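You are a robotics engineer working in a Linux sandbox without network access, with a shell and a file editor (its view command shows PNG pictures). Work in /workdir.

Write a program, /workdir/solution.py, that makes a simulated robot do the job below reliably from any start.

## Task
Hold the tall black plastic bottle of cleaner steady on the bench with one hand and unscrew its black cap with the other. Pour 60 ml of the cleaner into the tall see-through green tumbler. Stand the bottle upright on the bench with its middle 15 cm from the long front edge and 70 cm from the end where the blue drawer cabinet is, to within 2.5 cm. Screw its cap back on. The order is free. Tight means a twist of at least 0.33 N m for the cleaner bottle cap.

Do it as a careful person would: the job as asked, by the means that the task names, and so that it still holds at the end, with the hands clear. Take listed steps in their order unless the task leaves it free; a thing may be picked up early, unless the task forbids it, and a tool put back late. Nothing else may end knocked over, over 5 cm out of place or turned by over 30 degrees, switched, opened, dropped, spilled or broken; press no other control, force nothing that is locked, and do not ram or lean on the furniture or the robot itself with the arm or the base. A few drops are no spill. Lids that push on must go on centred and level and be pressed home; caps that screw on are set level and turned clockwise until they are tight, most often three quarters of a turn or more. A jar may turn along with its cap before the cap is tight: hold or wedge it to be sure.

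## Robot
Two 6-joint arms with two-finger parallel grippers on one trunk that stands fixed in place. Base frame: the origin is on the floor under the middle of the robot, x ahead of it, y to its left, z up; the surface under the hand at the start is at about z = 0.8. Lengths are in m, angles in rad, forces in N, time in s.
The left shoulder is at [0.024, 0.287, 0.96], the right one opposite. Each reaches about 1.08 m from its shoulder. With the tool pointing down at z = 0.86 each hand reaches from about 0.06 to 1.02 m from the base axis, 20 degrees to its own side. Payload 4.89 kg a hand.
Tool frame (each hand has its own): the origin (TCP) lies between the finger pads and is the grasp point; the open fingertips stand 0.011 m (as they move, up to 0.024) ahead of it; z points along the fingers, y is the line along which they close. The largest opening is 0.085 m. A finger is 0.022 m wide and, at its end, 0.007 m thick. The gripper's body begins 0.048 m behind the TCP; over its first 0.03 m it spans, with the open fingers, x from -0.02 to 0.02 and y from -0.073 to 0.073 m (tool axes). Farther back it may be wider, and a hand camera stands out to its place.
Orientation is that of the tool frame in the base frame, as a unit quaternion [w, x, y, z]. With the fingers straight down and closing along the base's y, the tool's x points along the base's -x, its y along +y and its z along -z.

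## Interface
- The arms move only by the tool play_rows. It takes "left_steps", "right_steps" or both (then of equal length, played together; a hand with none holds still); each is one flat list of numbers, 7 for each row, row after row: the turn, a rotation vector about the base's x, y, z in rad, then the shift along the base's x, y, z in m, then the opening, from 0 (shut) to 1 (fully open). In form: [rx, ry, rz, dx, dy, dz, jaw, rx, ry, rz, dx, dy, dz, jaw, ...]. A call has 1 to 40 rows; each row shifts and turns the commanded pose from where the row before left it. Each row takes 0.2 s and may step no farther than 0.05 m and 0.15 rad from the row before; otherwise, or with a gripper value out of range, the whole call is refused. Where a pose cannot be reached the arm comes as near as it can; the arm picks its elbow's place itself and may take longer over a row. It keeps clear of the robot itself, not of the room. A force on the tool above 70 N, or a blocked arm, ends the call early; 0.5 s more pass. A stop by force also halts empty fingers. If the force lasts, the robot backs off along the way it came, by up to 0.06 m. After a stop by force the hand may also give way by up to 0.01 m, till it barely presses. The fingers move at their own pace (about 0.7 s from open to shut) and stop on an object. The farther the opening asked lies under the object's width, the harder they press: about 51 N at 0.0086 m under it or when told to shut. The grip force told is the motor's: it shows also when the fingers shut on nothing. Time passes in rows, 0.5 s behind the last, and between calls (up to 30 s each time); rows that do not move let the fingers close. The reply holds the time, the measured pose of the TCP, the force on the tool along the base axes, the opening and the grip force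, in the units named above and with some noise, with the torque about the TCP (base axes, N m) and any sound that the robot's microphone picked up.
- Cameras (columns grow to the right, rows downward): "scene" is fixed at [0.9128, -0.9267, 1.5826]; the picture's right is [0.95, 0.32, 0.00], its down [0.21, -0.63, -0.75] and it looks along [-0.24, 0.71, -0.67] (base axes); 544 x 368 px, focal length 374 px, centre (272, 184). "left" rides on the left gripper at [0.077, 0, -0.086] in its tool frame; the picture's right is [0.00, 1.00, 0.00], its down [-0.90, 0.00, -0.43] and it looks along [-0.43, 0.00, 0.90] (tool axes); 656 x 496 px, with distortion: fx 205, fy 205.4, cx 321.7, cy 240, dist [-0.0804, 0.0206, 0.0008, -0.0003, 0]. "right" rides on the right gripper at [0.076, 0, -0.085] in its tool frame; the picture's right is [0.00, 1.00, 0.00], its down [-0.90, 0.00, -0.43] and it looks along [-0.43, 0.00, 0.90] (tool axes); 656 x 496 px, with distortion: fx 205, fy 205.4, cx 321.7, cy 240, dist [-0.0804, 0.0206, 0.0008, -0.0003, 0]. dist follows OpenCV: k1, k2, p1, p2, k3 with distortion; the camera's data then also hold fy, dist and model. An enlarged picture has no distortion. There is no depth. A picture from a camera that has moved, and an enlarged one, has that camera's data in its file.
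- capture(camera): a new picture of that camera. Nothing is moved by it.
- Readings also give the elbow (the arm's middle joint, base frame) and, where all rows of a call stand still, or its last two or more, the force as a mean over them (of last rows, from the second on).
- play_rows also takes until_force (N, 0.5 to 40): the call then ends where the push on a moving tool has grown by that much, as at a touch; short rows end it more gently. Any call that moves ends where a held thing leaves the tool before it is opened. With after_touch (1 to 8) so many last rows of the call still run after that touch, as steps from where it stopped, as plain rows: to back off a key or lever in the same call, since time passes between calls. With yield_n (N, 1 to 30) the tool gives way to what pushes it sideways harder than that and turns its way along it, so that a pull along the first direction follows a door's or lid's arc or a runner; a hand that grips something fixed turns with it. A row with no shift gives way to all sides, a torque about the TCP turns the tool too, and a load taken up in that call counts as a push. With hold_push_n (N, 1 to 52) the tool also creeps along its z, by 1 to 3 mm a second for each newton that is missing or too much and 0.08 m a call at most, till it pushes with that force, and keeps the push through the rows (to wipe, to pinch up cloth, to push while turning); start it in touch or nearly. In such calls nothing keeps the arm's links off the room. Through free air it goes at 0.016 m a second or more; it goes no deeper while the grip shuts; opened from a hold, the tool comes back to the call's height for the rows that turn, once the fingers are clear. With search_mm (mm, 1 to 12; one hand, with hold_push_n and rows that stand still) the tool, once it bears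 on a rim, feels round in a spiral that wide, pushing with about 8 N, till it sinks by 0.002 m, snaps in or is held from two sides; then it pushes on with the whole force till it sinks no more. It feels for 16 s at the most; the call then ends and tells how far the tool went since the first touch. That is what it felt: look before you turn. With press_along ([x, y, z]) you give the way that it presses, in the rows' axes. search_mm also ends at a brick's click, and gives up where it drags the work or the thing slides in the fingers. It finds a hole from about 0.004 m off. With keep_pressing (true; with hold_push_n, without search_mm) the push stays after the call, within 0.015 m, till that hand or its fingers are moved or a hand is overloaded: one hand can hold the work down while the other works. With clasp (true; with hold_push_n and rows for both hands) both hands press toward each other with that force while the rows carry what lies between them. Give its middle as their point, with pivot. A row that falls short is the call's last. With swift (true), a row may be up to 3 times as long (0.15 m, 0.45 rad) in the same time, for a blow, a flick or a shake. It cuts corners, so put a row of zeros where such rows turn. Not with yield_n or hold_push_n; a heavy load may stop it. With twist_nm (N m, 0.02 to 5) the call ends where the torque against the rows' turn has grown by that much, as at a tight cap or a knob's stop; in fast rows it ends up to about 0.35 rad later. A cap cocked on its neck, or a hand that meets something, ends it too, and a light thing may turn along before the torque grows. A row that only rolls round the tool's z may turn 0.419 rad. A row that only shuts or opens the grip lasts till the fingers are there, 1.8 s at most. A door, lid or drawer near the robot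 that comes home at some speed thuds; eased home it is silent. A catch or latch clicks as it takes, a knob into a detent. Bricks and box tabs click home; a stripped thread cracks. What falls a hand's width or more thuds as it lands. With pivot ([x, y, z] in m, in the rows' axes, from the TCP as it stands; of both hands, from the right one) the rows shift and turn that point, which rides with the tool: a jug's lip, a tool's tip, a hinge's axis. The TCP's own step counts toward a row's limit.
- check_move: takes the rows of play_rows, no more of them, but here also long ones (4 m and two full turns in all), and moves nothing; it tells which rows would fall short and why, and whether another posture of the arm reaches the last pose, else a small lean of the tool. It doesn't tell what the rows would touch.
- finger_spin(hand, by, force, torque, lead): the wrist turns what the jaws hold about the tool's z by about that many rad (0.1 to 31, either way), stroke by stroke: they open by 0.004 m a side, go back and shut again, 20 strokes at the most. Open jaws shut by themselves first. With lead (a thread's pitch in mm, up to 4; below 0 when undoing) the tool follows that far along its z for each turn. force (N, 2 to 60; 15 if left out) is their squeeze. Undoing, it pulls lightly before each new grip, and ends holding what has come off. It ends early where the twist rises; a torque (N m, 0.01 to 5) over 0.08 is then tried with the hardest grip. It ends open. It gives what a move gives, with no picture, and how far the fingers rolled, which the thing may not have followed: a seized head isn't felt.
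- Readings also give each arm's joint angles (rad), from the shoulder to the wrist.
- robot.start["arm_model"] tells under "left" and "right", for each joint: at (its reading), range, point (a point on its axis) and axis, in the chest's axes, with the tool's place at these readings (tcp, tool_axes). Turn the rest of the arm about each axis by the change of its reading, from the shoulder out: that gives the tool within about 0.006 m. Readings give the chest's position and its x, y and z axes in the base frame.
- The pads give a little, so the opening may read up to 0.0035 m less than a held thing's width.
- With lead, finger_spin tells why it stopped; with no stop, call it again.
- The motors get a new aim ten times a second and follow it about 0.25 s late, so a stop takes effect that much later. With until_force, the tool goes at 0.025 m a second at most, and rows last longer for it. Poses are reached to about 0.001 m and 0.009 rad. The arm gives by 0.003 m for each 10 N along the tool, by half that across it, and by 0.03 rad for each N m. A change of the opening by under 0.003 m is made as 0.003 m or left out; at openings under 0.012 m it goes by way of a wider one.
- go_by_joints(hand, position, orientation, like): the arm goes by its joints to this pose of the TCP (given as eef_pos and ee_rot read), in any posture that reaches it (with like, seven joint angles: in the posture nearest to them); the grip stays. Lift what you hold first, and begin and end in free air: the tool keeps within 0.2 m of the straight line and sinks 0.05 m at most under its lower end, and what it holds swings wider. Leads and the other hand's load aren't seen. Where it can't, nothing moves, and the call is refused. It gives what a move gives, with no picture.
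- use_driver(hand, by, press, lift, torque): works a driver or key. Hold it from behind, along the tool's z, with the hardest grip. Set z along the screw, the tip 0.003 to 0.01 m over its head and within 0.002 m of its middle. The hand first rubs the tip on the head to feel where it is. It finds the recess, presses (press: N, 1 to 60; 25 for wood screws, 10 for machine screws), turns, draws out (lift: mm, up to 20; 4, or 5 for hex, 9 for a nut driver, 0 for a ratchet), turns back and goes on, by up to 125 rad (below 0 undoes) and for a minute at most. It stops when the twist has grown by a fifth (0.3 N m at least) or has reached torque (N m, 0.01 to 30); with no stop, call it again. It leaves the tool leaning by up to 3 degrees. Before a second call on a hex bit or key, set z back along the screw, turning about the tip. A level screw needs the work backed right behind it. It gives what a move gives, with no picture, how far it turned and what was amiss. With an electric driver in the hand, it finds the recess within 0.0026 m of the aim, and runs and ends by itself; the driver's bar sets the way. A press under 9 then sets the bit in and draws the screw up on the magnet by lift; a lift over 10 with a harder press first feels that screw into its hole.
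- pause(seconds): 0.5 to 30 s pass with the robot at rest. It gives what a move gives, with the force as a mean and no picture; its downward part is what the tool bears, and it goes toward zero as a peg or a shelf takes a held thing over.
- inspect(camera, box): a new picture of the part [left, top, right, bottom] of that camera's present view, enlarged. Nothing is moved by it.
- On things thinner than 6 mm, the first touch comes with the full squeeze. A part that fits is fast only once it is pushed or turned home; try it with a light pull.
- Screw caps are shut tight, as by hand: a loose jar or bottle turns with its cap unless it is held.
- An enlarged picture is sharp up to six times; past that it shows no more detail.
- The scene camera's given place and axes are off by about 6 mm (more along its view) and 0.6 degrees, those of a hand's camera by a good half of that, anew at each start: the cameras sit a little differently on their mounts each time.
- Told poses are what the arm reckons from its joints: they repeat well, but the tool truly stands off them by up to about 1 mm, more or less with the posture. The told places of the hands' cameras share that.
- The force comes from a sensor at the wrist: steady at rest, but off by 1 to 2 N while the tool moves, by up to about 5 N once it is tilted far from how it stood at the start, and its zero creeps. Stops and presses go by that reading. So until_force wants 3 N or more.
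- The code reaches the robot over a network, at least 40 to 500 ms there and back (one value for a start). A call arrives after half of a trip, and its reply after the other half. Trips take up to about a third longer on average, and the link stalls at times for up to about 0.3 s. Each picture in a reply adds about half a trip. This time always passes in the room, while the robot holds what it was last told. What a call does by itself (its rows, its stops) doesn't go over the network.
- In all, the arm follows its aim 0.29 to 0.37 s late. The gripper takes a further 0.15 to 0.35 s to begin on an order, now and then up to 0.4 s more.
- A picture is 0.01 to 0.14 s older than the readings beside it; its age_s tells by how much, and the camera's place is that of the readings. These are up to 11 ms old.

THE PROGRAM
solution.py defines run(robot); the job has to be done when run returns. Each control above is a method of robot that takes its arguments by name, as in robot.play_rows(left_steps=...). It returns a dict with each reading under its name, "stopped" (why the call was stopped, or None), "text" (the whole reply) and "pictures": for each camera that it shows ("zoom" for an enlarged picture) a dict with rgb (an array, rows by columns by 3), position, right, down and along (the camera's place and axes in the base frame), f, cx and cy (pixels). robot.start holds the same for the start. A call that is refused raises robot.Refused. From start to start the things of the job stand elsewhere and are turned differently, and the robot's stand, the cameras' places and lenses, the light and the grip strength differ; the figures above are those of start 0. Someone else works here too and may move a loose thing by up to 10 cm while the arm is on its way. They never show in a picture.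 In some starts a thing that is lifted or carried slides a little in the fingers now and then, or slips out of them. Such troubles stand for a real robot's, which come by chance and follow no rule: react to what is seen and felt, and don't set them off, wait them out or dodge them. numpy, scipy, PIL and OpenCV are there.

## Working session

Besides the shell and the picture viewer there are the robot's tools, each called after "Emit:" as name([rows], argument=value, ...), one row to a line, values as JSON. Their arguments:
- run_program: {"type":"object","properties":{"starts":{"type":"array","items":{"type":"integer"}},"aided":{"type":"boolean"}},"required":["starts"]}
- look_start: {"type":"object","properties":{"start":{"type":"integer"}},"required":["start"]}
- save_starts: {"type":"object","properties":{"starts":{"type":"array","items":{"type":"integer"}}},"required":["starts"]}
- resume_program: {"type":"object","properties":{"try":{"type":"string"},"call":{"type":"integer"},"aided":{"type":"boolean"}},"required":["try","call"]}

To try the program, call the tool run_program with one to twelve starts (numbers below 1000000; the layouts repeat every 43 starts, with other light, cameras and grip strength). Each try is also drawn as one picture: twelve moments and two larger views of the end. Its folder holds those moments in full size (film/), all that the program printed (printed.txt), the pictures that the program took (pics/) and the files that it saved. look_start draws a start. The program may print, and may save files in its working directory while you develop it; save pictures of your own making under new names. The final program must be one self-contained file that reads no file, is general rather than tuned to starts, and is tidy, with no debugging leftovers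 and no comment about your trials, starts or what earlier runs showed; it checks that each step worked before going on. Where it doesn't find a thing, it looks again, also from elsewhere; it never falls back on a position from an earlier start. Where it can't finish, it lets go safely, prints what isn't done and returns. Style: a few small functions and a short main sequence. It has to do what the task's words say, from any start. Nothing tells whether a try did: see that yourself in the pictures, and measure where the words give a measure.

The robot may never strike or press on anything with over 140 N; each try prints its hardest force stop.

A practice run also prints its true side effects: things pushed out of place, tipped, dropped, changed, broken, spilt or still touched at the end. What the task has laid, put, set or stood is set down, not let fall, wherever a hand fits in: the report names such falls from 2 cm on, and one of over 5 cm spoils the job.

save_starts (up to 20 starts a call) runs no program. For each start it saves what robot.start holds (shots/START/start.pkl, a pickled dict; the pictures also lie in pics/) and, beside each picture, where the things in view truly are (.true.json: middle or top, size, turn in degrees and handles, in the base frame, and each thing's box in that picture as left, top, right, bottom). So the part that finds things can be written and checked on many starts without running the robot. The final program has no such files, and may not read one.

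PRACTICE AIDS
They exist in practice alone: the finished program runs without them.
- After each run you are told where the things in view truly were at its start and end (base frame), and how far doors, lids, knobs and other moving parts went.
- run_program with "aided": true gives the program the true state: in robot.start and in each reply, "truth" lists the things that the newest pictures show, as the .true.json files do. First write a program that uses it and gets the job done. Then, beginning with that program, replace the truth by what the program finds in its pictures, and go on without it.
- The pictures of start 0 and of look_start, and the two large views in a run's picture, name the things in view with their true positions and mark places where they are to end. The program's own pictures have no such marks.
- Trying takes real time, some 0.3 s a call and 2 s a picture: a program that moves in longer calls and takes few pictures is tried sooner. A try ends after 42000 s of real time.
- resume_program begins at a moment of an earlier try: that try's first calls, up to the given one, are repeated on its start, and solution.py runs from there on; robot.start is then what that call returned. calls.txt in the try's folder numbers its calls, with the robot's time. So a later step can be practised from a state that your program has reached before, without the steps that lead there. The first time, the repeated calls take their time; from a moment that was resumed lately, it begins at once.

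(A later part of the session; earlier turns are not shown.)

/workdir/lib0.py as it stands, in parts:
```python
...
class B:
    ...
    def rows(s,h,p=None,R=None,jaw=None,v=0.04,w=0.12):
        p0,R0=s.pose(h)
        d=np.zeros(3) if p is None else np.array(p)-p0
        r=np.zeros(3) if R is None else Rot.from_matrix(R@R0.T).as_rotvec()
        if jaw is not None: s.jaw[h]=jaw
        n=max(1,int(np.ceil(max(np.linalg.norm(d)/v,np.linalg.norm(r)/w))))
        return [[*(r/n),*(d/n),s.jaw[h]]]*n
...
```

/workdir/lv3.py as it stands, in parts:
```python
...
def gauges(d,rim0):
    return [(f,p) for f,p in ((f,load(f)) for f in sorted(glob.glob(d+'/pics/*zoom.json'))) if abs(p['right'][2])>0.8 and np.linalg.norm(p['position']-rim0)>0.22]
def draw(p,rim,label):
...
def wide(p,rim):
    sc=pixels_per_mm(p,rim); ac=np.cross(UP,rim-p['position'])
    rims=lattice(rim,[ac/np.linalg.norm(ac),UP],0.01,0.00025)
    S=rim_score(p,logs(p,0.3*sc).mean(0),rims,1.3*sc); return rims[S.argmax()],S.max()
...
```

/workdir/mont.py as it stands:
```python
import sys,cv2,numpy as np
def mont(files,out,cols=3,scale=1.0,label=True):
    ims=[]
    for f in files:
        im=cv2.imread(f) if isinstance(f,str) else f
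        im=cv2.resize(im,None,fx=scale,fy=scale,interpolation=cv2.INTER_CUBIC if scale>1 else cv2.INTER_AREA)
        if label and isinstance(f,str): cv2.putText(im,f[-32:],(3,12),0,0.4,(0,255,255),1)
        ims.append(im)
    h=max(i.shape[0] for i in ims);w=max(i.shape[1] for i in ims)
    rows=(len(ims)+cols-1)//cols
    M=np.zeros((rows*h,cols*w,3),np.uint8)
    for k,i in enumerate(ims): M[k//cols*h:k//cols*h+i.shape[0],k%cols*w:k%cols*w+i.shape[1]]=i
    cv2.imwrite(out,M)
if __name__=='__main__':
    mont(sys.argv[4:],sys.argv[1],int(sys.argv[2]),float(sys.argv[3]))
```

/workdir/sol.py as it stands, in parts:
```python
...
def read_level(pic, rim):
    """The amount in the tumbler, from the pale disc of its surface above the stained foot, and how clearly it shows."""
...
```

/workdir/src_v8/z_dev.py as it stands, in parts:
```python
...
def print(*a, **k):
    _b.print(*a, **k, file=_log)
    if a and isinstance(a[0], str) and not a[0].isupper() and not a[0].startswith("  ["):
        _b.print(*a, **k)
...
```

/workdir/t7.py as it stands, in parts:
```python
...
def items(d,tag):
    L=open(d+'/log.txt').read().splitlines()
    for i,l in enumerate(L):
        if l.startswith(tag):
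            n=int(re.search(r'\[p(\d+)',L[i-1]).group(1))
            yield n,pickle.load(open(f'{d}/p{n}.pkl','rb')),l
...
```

Emit:
run_program(starts=[258,261,262,263,270,271,273,274,276,277,278,294])

```text
start 258: the program ran to its end; ended at 337 s after 151 calls; force stops 0; side effects: none; picture: runs/062_start258/film.png
truly, at the start (base frame, m): cleaner bottle middle [0.579, -0.015, 0.882], turned -36.0 degrees; rinse tumbler middle [0.947, 0.118, 0.846], turned -90.0 degrees; front bench strip top [0.53, -0.05, 0.8], turned -90.0 degrees; cleaner bottle cap middle [0.579, -0.015, 0.962], turned -36.0 degrees; wooden clay tool middle [0.824, -0.199, 0.805], turned -94.0 degrees; spout cap middle [0.918, -0.365, 0.931], turned -90.0 degrees; small cleaning brush middle [0.774, -0.117, 0.803], turned -51.0 degrees; steel pick middle [0.831, -0.217, 0.803], turned -85.0 degrees; sculpting spatula middle [0.839, -0.228, 0.802], turned -84.0 degrees; big cleaning brush middle [0.789, -0.13, 0.804], turned -4.0 degrees; pliers handle middle [0.854, -0.248, 0.806], turned to -0.0 degrees (shut 0.0, open 28.0); pliers middle [0.847, -0.264, 0.805], turned -73.0 degrees; small plastic cup middle [0.817, -0.052, 0.816], turned -90.0 degrees; blue paintbrush middle [0.839, -0.136, 0.803], turned -58.0 degrees; airbrush handle middle [0.757, 0.024, 0.806], turned -6.0 degrees; air valve middle [0.786, 0.069, 0.806], turned 51.0 degrees
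truly, at the end (base frame, m): cleaner bottle middle [0.535, -0.147, 0.882], turned -24.0 degrees; rinse tumbler middle [0.947, 0.118, 0.846], turned -90.0 degrees; front bench strip top [0.53, -0.05, 0.8], turned -90.0 degrees; cleaner bottle cap middle [0.535, -0.147, 0.962], turned -38.0 degrees; airbrush handle middle [0.757, 0.024, 0.806], turned -6.0 degrees; big cleaning brush middle [0.789, -0.13, 0.804], turned -4.0 degrees; small cleaning brush middle [0.774, -0.117, 0.803], turned -51.0 degrees; airbrush body middle [0.806, 0.003, 0.808], turned 101.0 degrees; air valve middle [0.786, 0.069, 0.806], turned 51.0 degrees; small plastic cup middle [0.817, -0.052, 0.816], turned -90.0 degrees; paper towel middle [0.825, -0.032, 0.803], its own corners [[0.7, 0.106, 0.8], [0.697, -0.148, 0.8], [0.949, -0.177, 0.8], [0.944, 0.09, 0.833]], 100% lying open; needle guide middle [0.829, 0.061, 0.803], turned -174.0 degrees; wooden clay tool middle [0.824, -0.199, 0.805], turned -94.0 degrees; blue paintbrush middle [0.839, -0.136, 0.803], turned -58.0 degrees; steel pick middle [0.831, -0.217, 0.803], turned -85.0 degrees; sculpting spatula middle [0.839, -0.228, 0.802], turned -84.0 degrees
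truly, parts that move: pliers handle turns from 0 (shut) to 28 (open) degrees: -0 at the start, -0 to -0 on the way, -0 at the end; turntable plate turns from 0 (shut) to 360 (open) degrees: 0 at the start, 0 to 0 on the way, 0 at the end; spray trigger slides from 0 (shut) to 3 (open) mm: -0 at the start, -0 to -0 on the way, -0 at the end; regulator knob turns from 0 (shut) to 280 (open) degrees: 0 at the start, 0 to 0 on the way, 0 at the end
Poured 60 ml.
Done.

start 261: the program ran to its end; ended at 340 s after 151 calls; force stops 0; side effects: none; picture: runs/062_start261/film.png
truly, at the start (base frame, m): cleaner bottle middle [0.587, 0.001, 0.882], turned -118.0 degrees; rinse tumbler middle [0.947, 0.118, 0.846], turned -90.0 degrees; front bench strip top [0.53, -0.05, 0.8], turned -90.0 degrees; cleaner bottle cap middle [0.587, 0.001, 0.962], turned -118.0 degrees; spout cap middle [0.918, -0.365, 0.931], turned -90.0 degrees; wooden clay tool middle [0.824, -0.199, 0.805], turned -94.0 degrees; sculpting spatula middle [0.839, -0.228, 0.802], turned -84.0 degrees; steel pick middle [0.831, -0.217, 0.803], turned -85.0 degrees; pliers handle middle [0.854, -0.248, 0.806], turned to -0.0 degrees (shut 0.0, open 28.0); pliers middle [0.847, -0.264, 0.805], turned -73.0 degrees; small cleaning brush middle [0.774, -0.117, 0.803], turned -51.0 degrees; big cleaning brush middle [0.789, -0.13, 0.804], turned -4.0 degrees; wash bottle middle [0.955, -0.365, 0.885], turned -90.0 degrees; soft side of the wash bottle middle [0.955, -0.402, 0.866], slid to -0.0 (shut 0.0, open 0.005); blue paintbrush middle [0.839, -0.136, 0.803], turned -58.0 degrees; paper scrap middle [0.892, -0.186, 0.801], its own corners [[0.881, -0.173, 0.8], [0.881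, -0.196, 0.801], [0.905, -0.198, 0.801], [0.899, -0.182, 0.8]], 100% lying open
truly, at the end (base frame, m): cleaner bottle middle [0.534, -0.147, 0.882], turned -130.0 degrees; rinse tumbler middle [0.947, 0.118, 0.846], turned -90.0 degrees; front bench strip top [0.53, -0.05, 0.8], turned -90.0 degrees; cleaner bottle cap middle [0.534, -0.147, 0.962], turned -143.0 degrees; airbrush handle middle [0.757, 0.024, 0.806], turned -6.0 degrees; big cleaning brush middle [0.789, -0.13, 0.804], turned -4.0 degrees; small cleaning brush middle [0.774, -0.117, 0.803], turned -51.0 degrees; airbrush body middle [0.806, 0.003, 0.808], turned 101.0 degrees; air valve middle [0.786, 0.069, 0.806], turned 51.0 degrees; small plastic cup middle [0.817, -0.052, 0.816], turned -90.0 degrees; paper towel middle [0.825, -0.032, 0.803], its own corners [[0.7, 0.106, 0.8], [0.697, -0.148, 0.8], [0.949, -0.177, 0.8], [0.944, 0.09, 0.833]], 100% lying open; needle guide middle [0.829, 0.061, 0.803], turned -174.0 degrees; wooden clay tool middle [0.824, -0.199, 0.805], turned -94.0 degrees; blue paintbrush middle [0.839, -0.136, 0.803], turned -58.0 degrees; steel pick middle [0.831, -0.217, 0.803], turned -85.0 degrees; sculpting spatula middle [0.839, -0.228, 0.802], turned -84.0 degrees
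truly, parts that move: pliers handle turns from 0 (shut) to 28 (open) degrees: -0 at the start, -0 to -0 on the way, -0 at the end; soft side of the wash bottle slides from 0 (shut) to 5 (open) mm: -0 at the start, -0 to -0 on the way, -0 at the end; turntable plate turns from 0 (shut) to 360 (open) degrees: 0 at the start, 0 to 0 on the way, 0 at the end; spray trigger slides from 0 (shut) to 3 (open) mm: -0 at the start, -0 to -0 on the way, -0 at the end; regulator knob turns from 0 (shut) to 280 (open) degrees: 0 at the start, 0 to 0 on the way, 0 at the end
Poured 60 ml.
Done.

start 262: the program ran to its end; ended at 316 s after 151 calls; force stops 0; side effects: none; picture: runs/062_start262/film.png
truly, at the start (base frame, m): cleaner bottle middle [0.599, -0.034, 0.882], turned -101.0 degrees; rinse tumbler middle [0.947, 0.068, 0.846], turned -90.0 degrees; front bench strip top [0.53, -0.1, 0.8], turned -90.0 degrees; cleaner bottle cap middle [0.599, -0.034, 0.962], turned -101.0 degrees; airbrush handle middle [0.757, -0.026, 0.806], turned -6.0 degrees; air valve middle [0.786, 0.019, 0.806], turned 51.0 degrees; needle case middle [0.834, 0.094, 0.808], turned 69.0 degrees
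truly, at the end (base frame, m): cleaner bottle middle [0.538, -0.199, 0.882], turned -98.0 degrees; rinse tumbler middle [0.947, 0.068, 0.846], turned -90.0 degrees; front bench strip top [0.53, -0.1, 0.8], turned -90.0 degrees; cleaner bottle cap middle [0.538, -0.199, 0.962], turned -114.0 degrees; airbrush handle middle [0.757, -0.026, 0.806], turned -6.0 degrees; big cleaning brush middle [0.789, -0.18, 0.804], turned -4.0 degrees; small cleaning brush middle [0.774, -0.167, 0.803], turned -51.0 degrees; airbrush body middle [0.806, -0.047, 0.808], turned 101.0 degrees; air valve middle [0.786, 0.019, 0.806], turned 51.0 degrees; small plastic cup middle [0.817, -0.102, 0.816], turned -90.0 degrees; paper towel middle [0.825, -0.082, 0.803], its own corners [[0.7, 0.056, 0.8], [0.697, -0.198, 0.8], [0.949, -0.227, 0.8], [0.944, 0.04, 0.833]], 100% lying open; needle guide middle [0.829, 0.011, 0.803], turned -174.0 degrees; wooden clay tool middle [0.824, -0.249, 0.805], turned -94.0 degrees; blue paintbrush middle [0.839, -0.186, 0.803], turned -58.0 degrees; steel pick middle [0.831, -0.267, 0.803], turned -85.0 degrees; sculpting spatula middle [0.839, -0.278, 0.802], turned -84.0 degrees
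truly, parts that move: turntable plate turns from 0 (shut) to 360 (open) degrees: 0 at the start, 0 to 0 on the way, 0 at the end; spray trigger slides from 0 (shut) to 3 (open) mm: -0 at the start, -0 to -0 on the way, -0 at the end; regulator knob turns from 0 (shut) to 280 (open) degrees: 0 at the start, 0 to 0 on the way, 0 at the end; compressor power key slides from 0 (shut) to 2 (open) mm: -0 at the start, -0 to -0 on the way, -0 at the end; pliers handle turns from 0 (shut) to 28 (open) degrees: -0 at the start, -0 to -0 on the way, -0 at the end
Poured 61 ml.
Done.

start 263: the program ran to its end; ended at 323 s after 151 calls; force stops 0; side effects: none; picture: runs/062_start263/film.png
truly, at the start (base frame, m): cleaner bottle middle [0.507, -0.066, 0.882], turned 151.0 degrees; rinse tumbler middle [0.897, 0.069, 0.846], turned -90.0 degrees; front bench strip top [0.48, -0.1, 0.8], turned -90.0 degrees; cleaner bottle cap middle [0.507, -0.066, 0.962], turned 151.0 degrees
truly, at the end (base frame, m): cleaner bottle middle [0.482, -0.201, 0.882], turned 153.0 degrees; rinse tumbler middle [0.897, 0.069, 0.846], turned -90.0 degrees; front bench strip top [0.48, -0.1, 0.8], turned -90.0 degrees; cleaner bottle cap middle [0.482, -0.201, 0.962], turned 140.0 degrees; airbrush handle middle [0.707, -0.026, 0.806], turned -6.0 degrees; big cleaning brush middle [0.739, -0.18, 0.804], turned -4.0 degrees; airbrush body middle [0.756, -0.047, 0.808], turned 101.0 degrees; air valve middle [0.736, 0.019, 0.806], turned 51.0 degrees; small plastic cup middle [0.767, -0.102, 0.816], turned -90.0 degrees; paper towel middle [0.775, -0.081, 0.803], its own corners [[0.65, 0.056, 0.8], [0.647, -0.198, 0.8], [0.899, -0.227, 0.8], [0.894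, 0.04, 0.833]], 100% lying open; needle guide middle [0.779, 0.011, 0.803], turned -174.0 degrees; wooden clay tool middle [0.774, -0.249, 0.805], turned -94.0 degrees; blue paintbrush middle [0.789, -0.186, 0.803], turned -58.0 degrees; steel pick middle [0.781, -0.267, 0.803], turned -85.0 degrees; sculpting spatula middle [0.789, -0.277, 0.802], turned -84.0 degrees; needle case middle [0.784, 0.095, 0.808], turned 69.0 degrees
truly, parts that move: turntable plate turns from 0 (shut) to 360 (open) degrees: 0 at the start, 0 to 0 on the way, 0 at the end; spray trigger slides from 0 (shut) to 3 (open) mm: -0 at the start, -0 to -0 on the way, -0 at the end; regulator knob turns from 0 (shut) to 280 (open) degrees: 0 at the start, 0 to 0 on the way, 0 at the end; drain lever turns from 0 (shut) to 90 (open) degrees: -0 at the start, -0 to -0 on the way, -0 at the end; compressor power key slides from 0 (shut) to 2 (open) mm: -0 at the start, -0 to -0 on the way, -0 at the end; pliers handle turns from 0 (shut) to 28 (open) degrees: -0 at the start, -0 to -0 on the way, -0 at the end
Poured 59 ml.
Done.

start 270: the program ran to its end; ended at 347 s after 151 calls; force stops 0; side effects: none; picture: runs/062_start270/film.png
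truly, at the start (base frame, m): cleaner bottle middle [0.494, 0.044, 0.882], turned -79.0 degrees; rinse tumbler middle [0.897, 0.168, 0.846], turned -90.0 degrees; front bench strip top [0.48, 0.0, 0.8], turned -90.0 degrees; cleaner bottle cap middle [0.494, 0.044, 0.962], turned -79.0 degrees; airbrush handle middle [0.707, 0.074, 0.806], turned -6.0 degrees
truly, at the end (base frame, m): cleaner bottle middle [0.482, -0.107, 0.882], turned -91.0 degrees; rinse tumbler middle [0.897, 0.168, 0.846], turned -90.0 degrees; front bench strip top [0.48, 0.0, 0.8], turned -90.0 degrees; cleaner bottle cap middle [0.482, -0.107, 0.962], turned -95.0 degrees; airbrush handle middle [0.707, 0.074, 0.806], turned -6.0 degrees; big cleaning brush middle [0.739, -0.08, 0.804], turned -4.0 degrees; small cleaning brush middle [0.724, -0.067, 0.803], turned -51.0 degrees; airbrush body middle [0.756, 0.053, 0.808], turned 101.0 degrees; small plastic cup middle [0.767, -0.002, 0.816], turned -90.0 degrees; air valve middle [0.736, 0.119, 0.806], turned 51.0 degrees; paper towel middle [0.775, 0.018, 0.803], its own corners [[0.65, 0.156, 0.8], [0.647, -0.098, 0.8], [0.899, -0.127, 0.8], [0.894, 0.14, 0.833]], 100% lying open; wooden clay tool middle [0.774, -0.149, 0.805], turned -94.0 degrees; needle guide middle [0.779, 0.111, 0.803], turned -174.0 degrees; blue paintbrush middle [0.789, -0.086, 0.803], turned -58.0 degrees; steel pick middle [0.781, -0.167, 0.803], turned -85.0 degrees; sculpting spatula middle [0.789, -0.178, 0.802], turned -84.0 degrees
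truly, parts that move: turntable plate turns from 0 (shut) to 360 (open) degrees: 0 at the start, 0 to 0 on the way, 0 at the end; spray trigger slides from 0 (shut) to 3 (open) mm: -0 at the start, -0 to -0 on the way, -0 at the end; regulator knob turns from 0 (shut) to 280 (open) degrees: 0 at the start, 0 to 0 on the way, 0 at the end; pliers handle turns from 0 (shut) to 28 (open) degrees: -0 at the start, -0 to -0 on the way, -0 at the end
Poured 59 ml.
Done.

start 271: the program ran to its end; ended at 375 s after 151 calls; force stops 0; side effects: none; picture: runs/062_start271/film.png
truly, at the start (base frame, m): cleaner bottle middle [0.534, -0.058, 0.882], turned -96.0 degrees; rinse tumbler middle [0.947, 0.069, 0.846], turned -90.0 degrees; front bench strip top [0.53, -0.1, 0.8], turned -90.0 degrees; cleaner bottle cap middle [0.534, -0.058, 0.962], turned -96.0 degrees
truly, at the end (base frame, m): cleaner bottle middle [0.528, -0.211, 0.882], turned -95.0 degrees; rinse tumbler middle [0.947, 0.069, 0.846], turned -90.0 degrees; front bench strip top [0.53, -0.1, 0.8], turned -90.0 degrees; cleaner bottle cap middle [0.528, -0.211, 0.962], turned -124.0 degrees; airbrush handle middle [0.757, -0.026, 0.806], turned -6.0 degrees; big cleaning brush middle [0.789, -0.18, 0.804], turned -4.0 degrees; small cleaning brush middle [0.774, -0.167, 0.803], turned -51.0 degrees; airbrush body middle [0.806, -0.047, 0.808], turned 101.0 degrees; small plastic cup middle [0.817, -0.102, 0.816], turned -90.0 degrees; air valve middle [0.786, 0.019, 0.806], turned 51.0 degrees; paper towel middle [0.825, -0.081, 0.803], its own corners [[0.7, 0.056, 0.8], [0.697, -0.198, 0.8], [0.949, -0.227, 0.8], [0.944, 0.04, 0.833]], 100% lying open; wooden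 clay tool middle [0.824, -0.249, 0.805], turned -94.0 degrees; needle guide middle [0.829, 0.011, 0.803], turned -174.0 degrees; blue paintbrush middle [0.839, -0.186, 0.803], turned -58.0 degrees; steel pick middle [0.831, -0.267, 0.803], turned -85.0 degrees; sculpting spatula middle [0.839, -0.277, 0.802], turned -84.0 degrees
truly, parts that move: turntable plate turns from 0 (shut) to 360 (open) degrees: 0 at the start, 0 to 0 on the way, 0 at the end; spray trigger slides from 0 (shut) to 3 (open) mm: -0 at the start, -0 to -0 on the way, -0 at the end; regulator knob turns from 0 (shut) to 280 (open) degrees: 0 at the start, 0 to 0 on the way, 0 at the end; compressor power key slides from 0 (shut) to 2 (open) mm: -0 at the start, -0 to -0 on the way, -0 at the end; pliers handle turns from 0 (shut) to 28 (open) degrees: -0 at the start, -0 to -0 on the way, -0 at the end
Poured 59 ml.
Done.

start 273: the program ran to its end; ended at 382 s after 154 calls; force stops 0; side effects: none; picture: runs/062_start273/film.png
truly, at the start (base frame, m): cleaner bottle middle [0.471, -0.044, 0.882], turned 39.0 degrees; rinse tumbler middle [0.847, 0.068, 0.846], turned -90.0 degrees; front bench strip top [0.43, -0.1, 0.8], turned -90.0 degrees; cleaner bottle cap middle [0.471, -0.044, 0.962], turned 39.0 degrees
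truly, at the end (base frame, m): cleaner bottle middle [0.433, -0.202, 0.882], turned 45.0 degrees; rinse tumbler middle [0.847, 0.068, 0.846], turned -90.0 degrees; front bench strip top [0.43, -0.1, 0.8], turned -90.0 degrees; cleaner bottle cap middle [0.433, -0.202, 0.962], turned 4.0 degrees; airbrush handle middle [0.657, -0.026, 0.806], turned -6.0 degrees; big cleaning brush middle [0.689, -0.18, 0.804], turned -4.0 degrees; small cleaning brush middle [0.674, -0.167, 0.803], turned -51.0 degrees; airbrush body middle [0.706, -0.047, 0.808], turned 101.0 degrees; air valve middle [0.686, 0.019, 0.806], turned 51.0 degrees; small plastic cup middle [0.717, -0.102, 0.816], turned -90.0 degrees; paper towel middle [0.725, -0.082, 0.803], its own corners [[0.6, 0.056, 0.8], [0.597, -0.198, 0.8], [0.849, -0.227, 0.8], [0.844, 0.04, 0.833]], 100% lying open; needle guide middle [0.729, 0.011, 0.803], turned -174.0 degrees; wooden clay tool middle [0.724, -0.249, 0.805], turned -94.0 degrees; blue paintbrush middle [0.739, -0.186, 0.803], turned -58.0 degrees; steel pick middle [0.731, -0.267, 0.803], turned -85.0 degrees; sculpting spatula middle [0.739, -0.278, 0.802], turned -84.0 degrees
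truly, parts that move: turntable plate turns from 0 (shut) to 360 (open) degrees: 0 at the start, 0 to 0 on the way, 0 at the end; spray trigger slides from 0 (shut) to 3 (open) mm: -0 at the start, -0 to -0 on the way, -0 at the end; regulator knob turns from 0 (shut) to 280 (open) degrees: 0 at the start, 0 to 0 on the way, 0 at the end; drain lever turns from 0 (shut) to 90 (open) degrees: -0 at the start, -0 to -0 on the way, -0 at the end; compressor power key slides from 0 (shut) to 2 (open) mm: -0 at the start, -0 to -0 on the way, -0 at the end; pliers handle turns from 0 (shut) to 28 (open) degrees: -0 at the start, -0 to -0 on the way, -0 at the end
Poured 57 ml.
Done.

start 274: the program ran to its end; ended at 316 s after 139 calls; force stops 0; side effects: none; picture: runs/062_start274/film.png
truly, at the start (base frame, m): cleaner bottle middle [0.551, -0.019, 0.882], turned -149.0 degrees; rinse tumbler middle [0.947, 0.118, 0.846], turned -90.0 degrees; front bench strip top [0.53, -0.05, 0.8], turned -90.0 degrees; cleaner bottle cap middle [0.551, -0.019, 0.962], turned -149.0 degrees
truly, at the end (base frame, m): cleaner bottle middle [0.529, -0.149, 0.882], turned -166.0 degrees; rinse tumbler middle [0.947, 0.118, 0.846], turned -90.0 degrees; front bench strip top [0.53, -0.05, 0.8], turned -90.0 degrees; cleaner bottle cap middle [0.529, -0.149, 0.962], turned -164.0 degrees; airbrush handle middle [0.757, 0.024, 0.806], turned -6.0 degrees; big cleaning brush middle [0.789, -0.13, 0.804], turned -4.0 degrees; small cleaning brush middle [0.774, -0.117, 0.803], turned -51.0 degrees; airbrush body middle [0.806, 0.003, 0.808], turned 101.0 degrees; air valve middle [0.786, 0.069, 0.806], turned 51.0 degrees; small plastic cup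 middle [0.817, -0.052, 0.816], turned -90.0 degrees; paper towel middle [0.825, -0.032, 0.803], its own corners [[0.7, 0.106, 0.8], [0.697, -0.148, 0.8], [0.949, -0.177, 0.8], [0.943, 0.09, 0.834]], 100% lying open; needle guide middle [0.829, 0.061, 0.803], turned -174.0 degrees; wooden clay tool middle [0.824, -0.199, 0.805], turned -94.0 degrees; blue paintbrush middle [0.839, -0.136, 0.803], turned -58.0 degrees; steel pick middle [0.831, -0.217, 0.803], turned -85.0 degrees; sculpting spatula middle [0.839, -0.228, 0.802], turned -84.0 degrees
truly, parts that move: turntable plate turns from 0 (shut) to 360 (open) degrees: 0 at the start, 0 to 0 on the way, 0 at the end; regulator knob turns from 0 (shut) to 280 (open) degrees: 0 at the start, 0 to 0 on the way, 0 at the end; spray trigger slides from 0 (shut) to 3 (open) mm: -0 at the start, -0 to -0 on the way, -0 at the end; pliers handle turns from 0 (shut) to 28 (open) degrees: -0 at the start, -0 to -0 on the way, -0 at the end
Poured 64 ml.
Done.

start 276: the program ran to its end; ended at 350 s after 151 calls; force stops 0; side effects: none; picture: runs/062_start276/film.png
truly, at the start (base frame, m): cleaner bottle middle [0.536, 0.049, 0.882], turned 130.0 degrees; rinse tumbler middle [0.897, 0.168, 0.846], turned -90.0 degrees; front bench strip top [0.48, 0.0, 0.8], turned -90.0 degrees; cleaner bottle cap middle [0.536, 0.049, 0.962], turned 130.0 degrees; needle case middle [0.784, 0.194, 0.808], turned 69.0 degrees; spray trigger middle [0.775, 0.6, 0.897], slid to -0.0 (shut 0.0, open 0.003); wooden clay tool middle [0.774, -0.149, 0.805], turned -94.0 degrees; spout cap middle [0.868, -0.315, 0.931], turned -90.0 degrees; green paint jar cap middle [0.897, 0.236, 0.872], turned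 -15.0 degrees; air valve middle [0.736, 0.119, 0.806], turned 51.0 degrees; small cleaning brush middle [0.724, -0.067, 0.803], turned -51.0 degrees; big cleaning brush middle [0.739, -0.08, 0.804], turned -4.0 degrees; whole airbrush middle [0.765, 0.6, 0.877], turned -90.0 degrees; steel pick middle [0.781, -0.167, 0.803], turned -85.0 degrees; sculpting spatula middle [0.789, -0.178, 0.802], turned -84.0 degrees; airbrush handle middle [0.707, 0.074, 0.806], turned -6.0 degrees
truly, at the end (base frame, m): cleaner bottle middle [0.487, -0.107, 0.882], turned 122.0 degrees; rinse tumbler middle [0.897, 0.168, 0.846], turned -90.0 degrees; front bench strip top [0.48, 0.0, 0.8], turned -90.0 degrees; cleaner bottle cap middle [0.487, -0.107, 0.962], turned 127.0 degrees; airbrush handle middle [0.707, 0.074, 0.806], turned -6.0 degrees; big cleaning brush middle [0.739, -0.08, 0.804], turned -4.0 degrees; small cleaning brush middle [0.724, -0.067, 0.803], turned -51.0 degrees; airbrush body middle [0.756, 0.053, 0.808], turned 101.0 degrees; small plastic cup middle [0.767, -0.002, 0.816], turned -90.0 degrees; air valve middle [0.736, 0.119, 0.806], turned 51.0 degrees; paper towel middle [0.775, 0.018, 0.803], its own corners [[0.65, 0.156, 0.8], [0.647, -0.098, 0.8], [0.899, -0.127, 0.8], [0.894, 0.14, 0.833]], 100% lying open; wooden clay tool middle [0.774, -0.149, 0.805], turned -94.0 degrees; needle guide middle [0.779, 0.111, 0.803], turned -174.0 degrees; blue paintbrush middle [0.789, -0.086, 0.803], turned -58.0 degrees; steel pick middle [0.781, -0.167, 0.803], turned -85.0 degrees; sculpting spatula middle [0.789, -0.178, 0.802], turned -84.0 degrees
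truly, parts that move: spray trigger slides from 0 (shut) to 3 (open) mm: -0 at the start, -0 to -0 on the way, -0 at the end; turntable plate turns from 0 (shut) to 360 (open) degrees: 0 at the start, 0 to 0 on the way, 0 at the end; regulator knob turns from 0 (shut) to 280 (open) degrees: 0 at the start, 0 to 0 on the way, 0 at the end; pliers handle turns from 0 (shut) to 28 (open) degrees: -0 at the start, -0 to -0 on the way, -0 at the end
Poured 60 ml.
Done.

start 277: the program ran to its end; ended at 370 s after 151 calls; force stops 0; side effects: none; picture: runs/062_start277/film.png
truly, at the start (base frame, m): cleaner bottle middle [0.6, -0.11, 0.882], turned -57.0 degrees; rinse tumbler middle [0.997, 0.018, 0.846], turned -90.0 degrees; front bench strip top [0.58, -0.15, 0.8], turned -90.0 degrees; cleaner bottle cap middle [0.6, -0.11, 0.962], turned -57.0 degrees
truly, at the end (base frame, m): cleaner bottle middle [0.591, -0.247, 0.882], turned -57.0 degrees; rinse tumbler middle [0.997, 0.018, 0.846], turned -90.0 degrees; front bench strip top [0.58, -0.15, 0.8], turned -90.0 degrees; cleaner bottle cap middle [0.591, -0.247, 0.962], turned -59.0 degrees; airbrush handle middle [0.807, -0.076, 0.806], turned -6.0 degrees; big cleaning brush middle [0.839, -0.23, 0.804], turned -4.0 degrees; small cleaning brush middle [0.824, -0.217, 0.803], turned -51.0 degrees; airbrush body middle [0.856, -0.097, 0.808], turned 101.0 degrees; air valve middle [0.836, -0.031, 0.806], turned 51.0 degrees; small plastic cup middle [0.867, -0.153, 0.816], turned 24.0 degrees; paper towel middle [0.875, -0.132, 0.803], its own corners [[0.75, 0.006, 0.8], [0.747, -0.248, 0.8], [0.999, -0.277, 0.8], [0.994, -0.01, 0.833]], 100% lying open; needle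 guide middle [0.879, -0.039, 0.803], turned -174.0 degrees; wooden clay tool middle [0.874, -0.299, 0.805], turned -94.0 degrees; blue paintbrush middle [0.889, -0.236, 0.803], turned -58.0 degrees; steel pick middle [0.881, -0.317, 0.803], turned -85.0 degrees; sculpting spatula middle [0.889, -0.328, 0.802], turned -84.0 degrees
truly, parts that move: turntable plate turns from 0 (shut) to 360 (open) degrees: 0 at the start, 0 to 0 on the way, 0 at the end; spray trigger slides from 0 (shut) to 3 (open) mm: -0 at the start, -0 to -0 on the way, -0 at the end; pliers handle turns from 0 (shut) to 28 (open) degrees: -0 at the start, -0 to -0 on the way, -0 at the end
Poured 61 ml.
Done.

start 278: the program ran to its end; ended at 325 s after 151 calls; force stops 0; side effects: none; picture: runs/062_start278/film.png
truly, at the start (base frame, m): cleaner bottle middle [0.57, -0.102, 0.882], turned -74.0 degrees; rinse tumbler middle [0.947, 0.018, 0.846], turned -90.0 degrees; front bench strip top [0.53, -0.15, 0.8], turned -90.0 degrees; cleaner bottle cap middle [0.57, -0.102, 0.962], turned -74.0 degrees; spout cap middle [0.918, -0.465, 0.931], turned -90.0 degrees; wooden clay tool middle [0.824, -0.299, 0.805], turned -94.0 degrees; small cleaning brush middle [0.774, -0.217, 0.803], turned -51.0 degrees; big cleaning brush middle [0.789, -0.23, 0.804], turned -4.0 degrees; steel pick middle [0.831, -0.317, 0.803], turned -85.0 degrees; sculpting spatula middle [0.839, -0.328, 0.802], turned -84.0 degrees; pliers handle middle [0.854, -0.348, 0.806], turned to -0.0 degrees (shut 0.0, open 28.0); pliers middle [0.847, -0.364, 0.805], turned -73.0 degrees; small plastic cup middle [0.817, -0.152, 0.816], turned -90.0 degrees; blue paintbrush middle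 [0.839, -0.236, 0.803], turned -58.0 degrees
truly, at the end (base frame, m): cleaner bottle middle [0.536, -0.255, 0.882], turned -74.0 degrees; rinse tumbler middle [0.947, 0.018, 0.846], turned -90.0 degrees; front bench strip top [0.53, -0.15, 0.8], turned -90.0 degrees; cleaner bottle cap middle [0.536, -0.255, 0.962], turned -89.0 degrees; airbrush handle middle [0.757, -0.076, 0.806], turned -6.0 degrees; big cleaning brush middle [0.789, -0.23, 0.804], turned -4.0 degrees; small cleaning brush middle [0.774, -0.217, 0.803], turned -51.0 degrees; airbrush body middle [0.806, -0.097, 0.808], turned 101.0 degrees; air valve middle [0.786, -0.031, 0.806], turned 51.0 degrees; small plastic cup middle [0.817, -0.152, 0.816], turned -90.0 degrees; paper towel middle [0.825, -0.132, 0.803], its own corners [[0.7, 0.006, 0.8], [0.697, -0.248, 0.8], [0.949, -0.277, 0.8], [0.944, -0.01, 0.833]], 100% lying open; wooden clay tool middle [0.824, -0.299, 0.805], turned -94.0 degrees; needle guide middle [0.829, -0.039, 0.803], turned -174.0 degrees; blue paintbrush middle [0.839, -0.236, 0.803], turned -58.0 degrees; steel pick middle [0.831, -0.317, 0.803], turned -85.0 degrees; sculpting spatula middle [0.839, -0.328, 0.802], turned -84.0 degrees
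truly, parts that move: pliers handle turns from 0 (shut) to 28 (open) degrees: -0 at the start, -0 to -0 on the way, -0 at the end; turntable plate turns from 0 (shut) to 360 (open) degrees: 0 at the start, 0 to 0 on the way, 0 at the end; spray trigger slides from 0 (shut) to 3 (open) mm: -0 at the start, -0 to -0 on the way, -0 at the end; regulator knob turns from 0 (shut) to 280 (open) degrees: 0 at the start, 0 to 0 on the way, 0 at the end; compressor power key slides from 0 (shut) to 2 (open) mm: -0 at the start, -0 to -0 on the way, -0 at the end
Poured 61 ml.
Done.

start 294: the program ran to its end; ended at 397 s after 149 calls; force stops 0; side effects: none; picture: runs/062_start294/film.png
truly, at the start (base frame, m): cleaner bottle middle [0.587, 0.089, 0.882], turned -67.0 degrees; rinse tumbler middle [0.947, 0.219, 0.846], turned -90.0 degrees; front bench strip top [0.53, 0.05, 0.8], turned -90.0 degrees; cleaner bottle cap middle [0.587, 0.089, 0.962], turned -67.0 degrees; needle case middle [0.834, 0.245, 0.808], turned 69.0 degrees; air valve middle [0.786, 0.169, 0.806], turned 51.0 degrees; airbrush handle middle [0.757, 0.124, 0.806], turned -6.0 degrees; green paint jar cap middle [0.947, 0.286, 0.872], turned -15.0 degrees; needle guide middle [0.829, 0.161, 0.803], turned -174.0 degrees
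truly, at the end (base frame, m): cleaner bottle middle [0.535, -0.05, 0.882], turned -59.0 degrees; rinse tumbler middle [0.947, 0.219, 0.846], turned -90.0 degrees; front bench strip top [0.53, 0.05, 0.8], turned -90.0 degrees; cleaner bottle cap middle [0.535, -0.05, 0.962], turned -82.0 degrees; airbrush handle middle [0.757, 0.124, 0.806], turned -6.0 degrees; big cleaning brush middle [0.789, -0.03, 0.804], turned -4.0 degrees; small cleaning brush middle [0.774, -0.017, 0.803], turned -51.0 degrees; airbrush body middle [0.806, 0.103, 0.808], turned 101.0 degrees; air valve middle [0.786, 0.169, 0.806], turned 51.0 degrees; small plastic cup middle [0.817, 0.048, 0.816], turned -90.0 degrees; paper towel middle [0.825, 0.069, 0.803], its own corners [[0.7, 0.206, 0.8], [0.697, -0.048, 0.8], [0.949, -0.077, 0.8], [0.944, 0.19, 0.833]], 100% lying open; needle guide middle [0.829, 0.161, 0.803], turned -174.0 degrees; wooden clay tool middle [0.824, -0.099, 0.805], turned -94.0 degrees; blue paintbrush middle [0.839, -0.036, 0.803], turned -58.0 degrees; steel pick middle [0.831, -0.117, 0.803], turned -85.0 degrees; sculpting spatula middle [0.839, -0.127, 0.802], turned -84.0 degrees
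truly, parts that move: turntable plate turns from 0 (shut) to 360 (open) degrees: 0 at the start, 0 to 0 on the way, 0 at the end; spray trigger slides from 0 (shut) to 3 (open) mm: -0 at the start, -0 to -0 on the way, -0 at the end; regulator knob turns from 0 (shut) to 280 (open) degrees: 0 at the start, 0 to 0 on the way, 0 at the end; pliers handle turns from 0 (shut) to 28 (open) degrees: -0 at the start, -0 to -0 on the way, -0 at the end
Poured 58 ml.
Done.
```

```bash
cd /workdir; cmp solution.py final_v8.py && echo same; cat lv3.py; echo ------; cat cup.py; ls runs/062_start277 runs/062_start277/film
```

```text
same
"""lv3.py out run:rimx,rimy ... : ALL gauge pictures of runs, rectified"""
import sys,glob,io,contextlib
from sol import *
from cup import load
from mont import mont
def gauges(d,rim0):
    return [(f,p) for f,p in ((f,load(f)) for f in sorted(glob.glob(d+'/pics/*zoom.json'))) if abs(p['right'][2])>0.8 and np.linalg.norm(p['position']-rim0)>0.22]
def draw(p,rim,label):
    dd=rim-p['position'];dd[2]=0;dd/=np.linalg.norm(dd);rr=np.array([dd[1],-dd[0],0])
    res=0.00028
    U,Z=np.meshgrid(np.arange(-0.03,0.032,res),np.arange(0.012,-0.105,-res))
    uv=project(p,rim+U[...,None]*rr+Z[...,None]*UP).astype(np.float32)
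    im=cv2.remap(np.ascontiguousarray(p['rgb'][:,:,::-1]),uv[...,0],uv[...,1],cv2.INTER_CUBIC)
    im=(255*(im/255.)**0.7).astype(np.uint8)
    for v in (10,20,30,40,50,60,70):
        dep=solve(millilitres,v,0.005,0.085); z=dep+TUMBLER_INSIDE[0][1]-RIM_HEIGHT
        y=int((0.012-z)/res)
        for x0 in (0,im.shape[1]-16): cv2.line(im,(x0,y),(x0+16,y),(0,255,255) if v==60 else (0,0,255),1)
    cv2.putText(im,label,(3,410),0,0.5,(255,255,255),2)
    return im
def wide(p,rim):
    sc=pixels_per_mm(p,rim); ac=np.cross(UP,rim-p['position'])
    rims=lattice(rim,[ac/np.linalg.norm(ac),UP],0.01,0.00025)
    S=rim_score(p,logs(p,0.3*sc).mean(0),rims,1.3*sc); return rims[S.argmax()],S.max()
if __name__=='__main__':
  ims=[]
  for a in sys.argv[2:]:
    d,xy=a.split(':'); rim0=np.array([*map(float,xy.split(',')),0.8915])
    for f,p in gauges(d,rim0):
        rim,S=wide(p,rim0)
        o=io.StringIO()
        with contextlib.redirect_stdout(o): ml=read_level(p,rim)
        w=o.getvalue().split()
        print(f[-26:],round(S,2),np.round((rim-rim0)*1000,1),w[1][:5],w[2][:4])
        ims.append(draw(p,rim,f"{d.split('start')[-1]}/{f[-13:-10]}: {w[1][:4]} {w[2][:4]}"))
  mont(ims,sys.argv[1],min(7,len(ims)),1.0)
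------
import sys,glob,json,cv2,numpy as np
from sol import project
from mont import mont
def load(f):
    j=json.load(open(f)); p={k:(np.array(v) if isinstance(v,list) else v) for k,v in j.items()}
    p['rgb']=cv2.imread(f[:-4]+'png')[:,:,::-1]; return p
if __name__=='__main__':
    d=sys.argv[1]; c=np.array([float(sys.argv[2]),float(sys.argv[3]),0.815])
    ims=[]
    for f in sorted(glob.glob(d+'/pics/*.json')):
        if 'true' in f or 'scene' in f: continue
        p=load(f)
        X,Y=np.meshgrid(np.arange(0.09,-0.09,-0.0008),np.arange(0.09,-0.09,-0.0008),indexing='ij')
        P=c+np.stack([X,Y,0*X],-1)
        uv=project(p,P); u0=project(p,c); h,w=p['rgb'].shape[:2]
        if not(np.isfinite(u0).all() and 0<u0[0]<w and 0<u0[1]<h): continue
        uv=np.nan_to_num(uv,nan=-9).astype(np.float32)
        im=cv2.remap(np.ascontiguousarray(p['rgb'][:,:,::-1]),uv[...,0],uv[...,1],cv2.INTER_CUBIC)
        cv2.drawMarker(im,(112,112),(255,0,255),0,8)
        cv2.putText(im,f.split('/')[-1][:-5],(3,14),0,0.5,(0,255,255),1)
        ims.append(im)
    mont(ims,'v/cup.png',5,1.0)
runs/062_start277:
calls.txt
film
film.png
pics
printed.txt
solution.py

runs/062_start277/film:
00_0s.png
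01_20s.png
02_40s.png
03_58s.png
04_77s.png
05_95s.png
06_107s.png
07_168s.png
08_199s.png
09_238s.png
10_286s.png
11_370s.png
```

View /workdir/runs/062_start277/film.png

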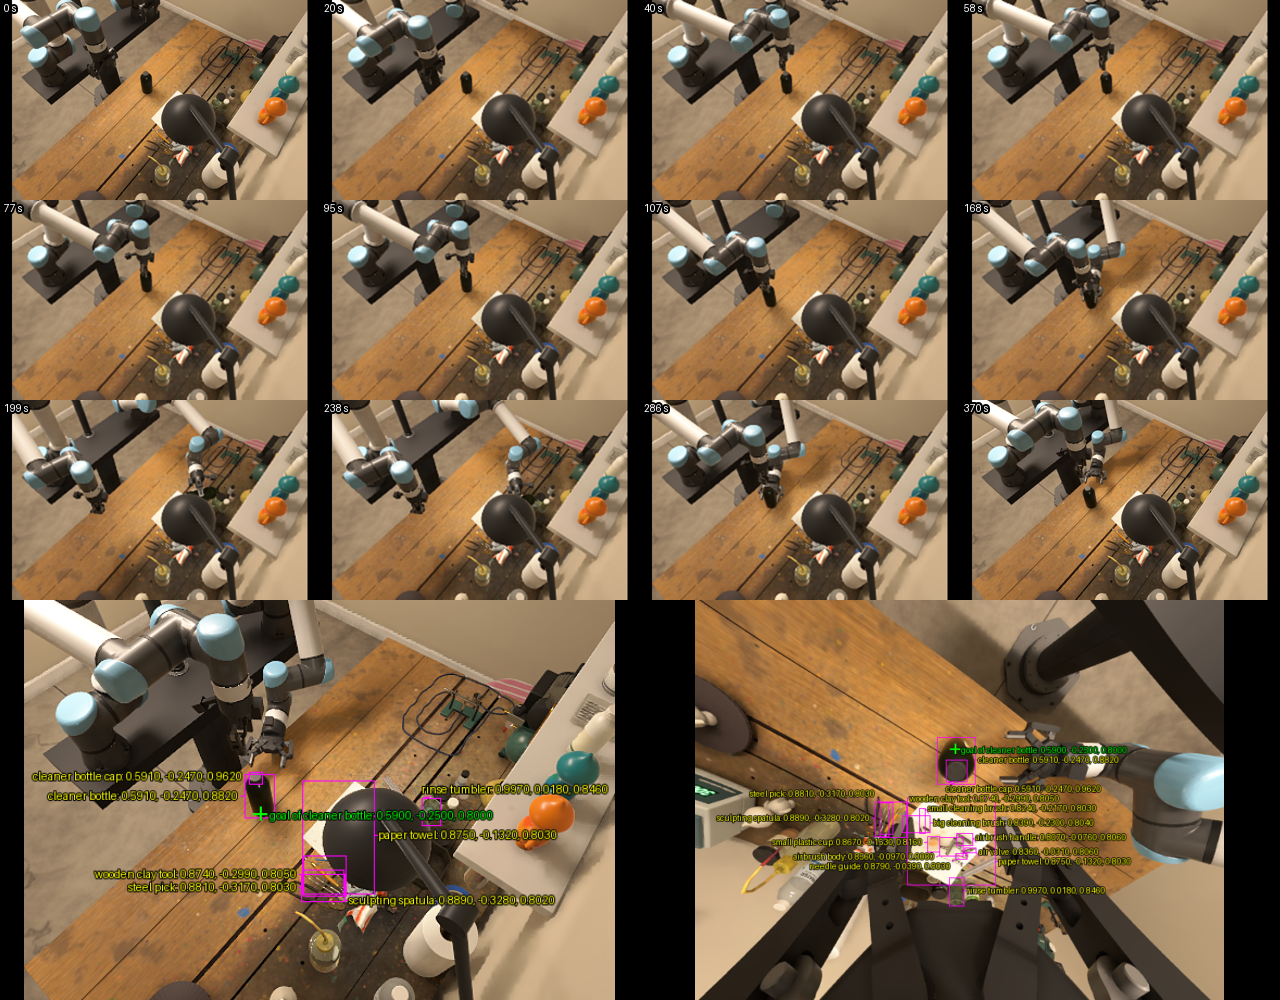

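```bash
cd /workdir; cat > chk62.py <<'E'
import io,contextlib,numpy as np
from lv3 import *
R={258:(.947,.118,.535,-.147,.53,-.05),261:(.947,.118,.534,-.147,.53,-.05),262:(.947,.068,.538,-.199,.53,-.1),263:(.897,.069,.482,-.201,.48,-.1),
270:(.897,.168,.482,-.107,.48,0),271:(.947,.069,.528,-.211,.53,-.1),273:(.847,.068,.433,-.202,.43,-.1),274:(.947,.118,.529,-.149,.53,-.05),
276:(.897,.168,.487,-.107,.48,0),277:(.997,.018,.591,-.247,.58,-.15),278:(.947,.018,.536,-.255,.53,-.15),294:(.947,.219,.535,-.05,.53,.05)}
ims=[]
for s,(rx,ry,bx,by,sx,sy) in R.items():
    rim0=np.array([rx,ry,0.8915]); rows=[]
    G=gauges(f'runs/062_start{s}',rim0)
    for f,p in G:
        rim,S=wide(p,rim0)
        with contextlib.redirect_stdout(io.StringIO()): ml,sc=read_level(p,rim)
        rows.append((round(ml,1),round(sc,2)))
    ims.append(draw(p,rim,f"{s}: {ml:.1f} ({sc:.2f})"))
    print(s,'off goal mm',round(1000*np.hypot(bx-sx-.01,by-sy+.1),1),'levels',[(float(a),float(b)) for a,b in rows])
mont(ims,'v/a.png',6,1.2)
E
python3 chk62.py
```

```text
258 off goal mm 5.8 levels [(37.1, 0.6200000047683716), (58.8, 0.7099999785423279)]
261 off goal mm 6.7 levels [(29.2, 0.38999998569488525), (59.9, 0.7300000190734863)]
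262 off goal mm 2.2 levels [(38.1, 0.75), (61.0, 0.6899999976158142)]
263 off goal mm 8.1 levels [(38.1, 0.8199999928474426), (59.1, 0.7200000286102295)]
270 off goal mm 10.6 levels [(43.7, 0.800000011920929), (60.4, 0.7099999785423279)]
271 off goal mm 16.3 levels [(38.6, 0.6800000071525574), (58.8, 0.6499999761581421)]
273 off goal mm 7.3 levels [(27.6, 0.30000001192092896), (26.5, 0.4099999964237213), (57.7, 0.550000011920929)]
274 off goal mm 11.0 levels [(64.0, 0.7599999904632568)]
276 off goal mm 7.6 levels [(37.6, 0.7200000286102295), (59.3, 0.7099999785423279)]
277 off goal mm 3.2 levels [(26.7, 0.47999998927116394), (60.2, 0.6800000071525574)]
278 off goal mm 6.4 levels [(43.2, 0.7400000095367432), (60.2, 0.6600000262260437)]
294 off goal mm 5.0 levels [(35.7, 0.5299999713897705), (56.6, 0.7599999904632568)]
```

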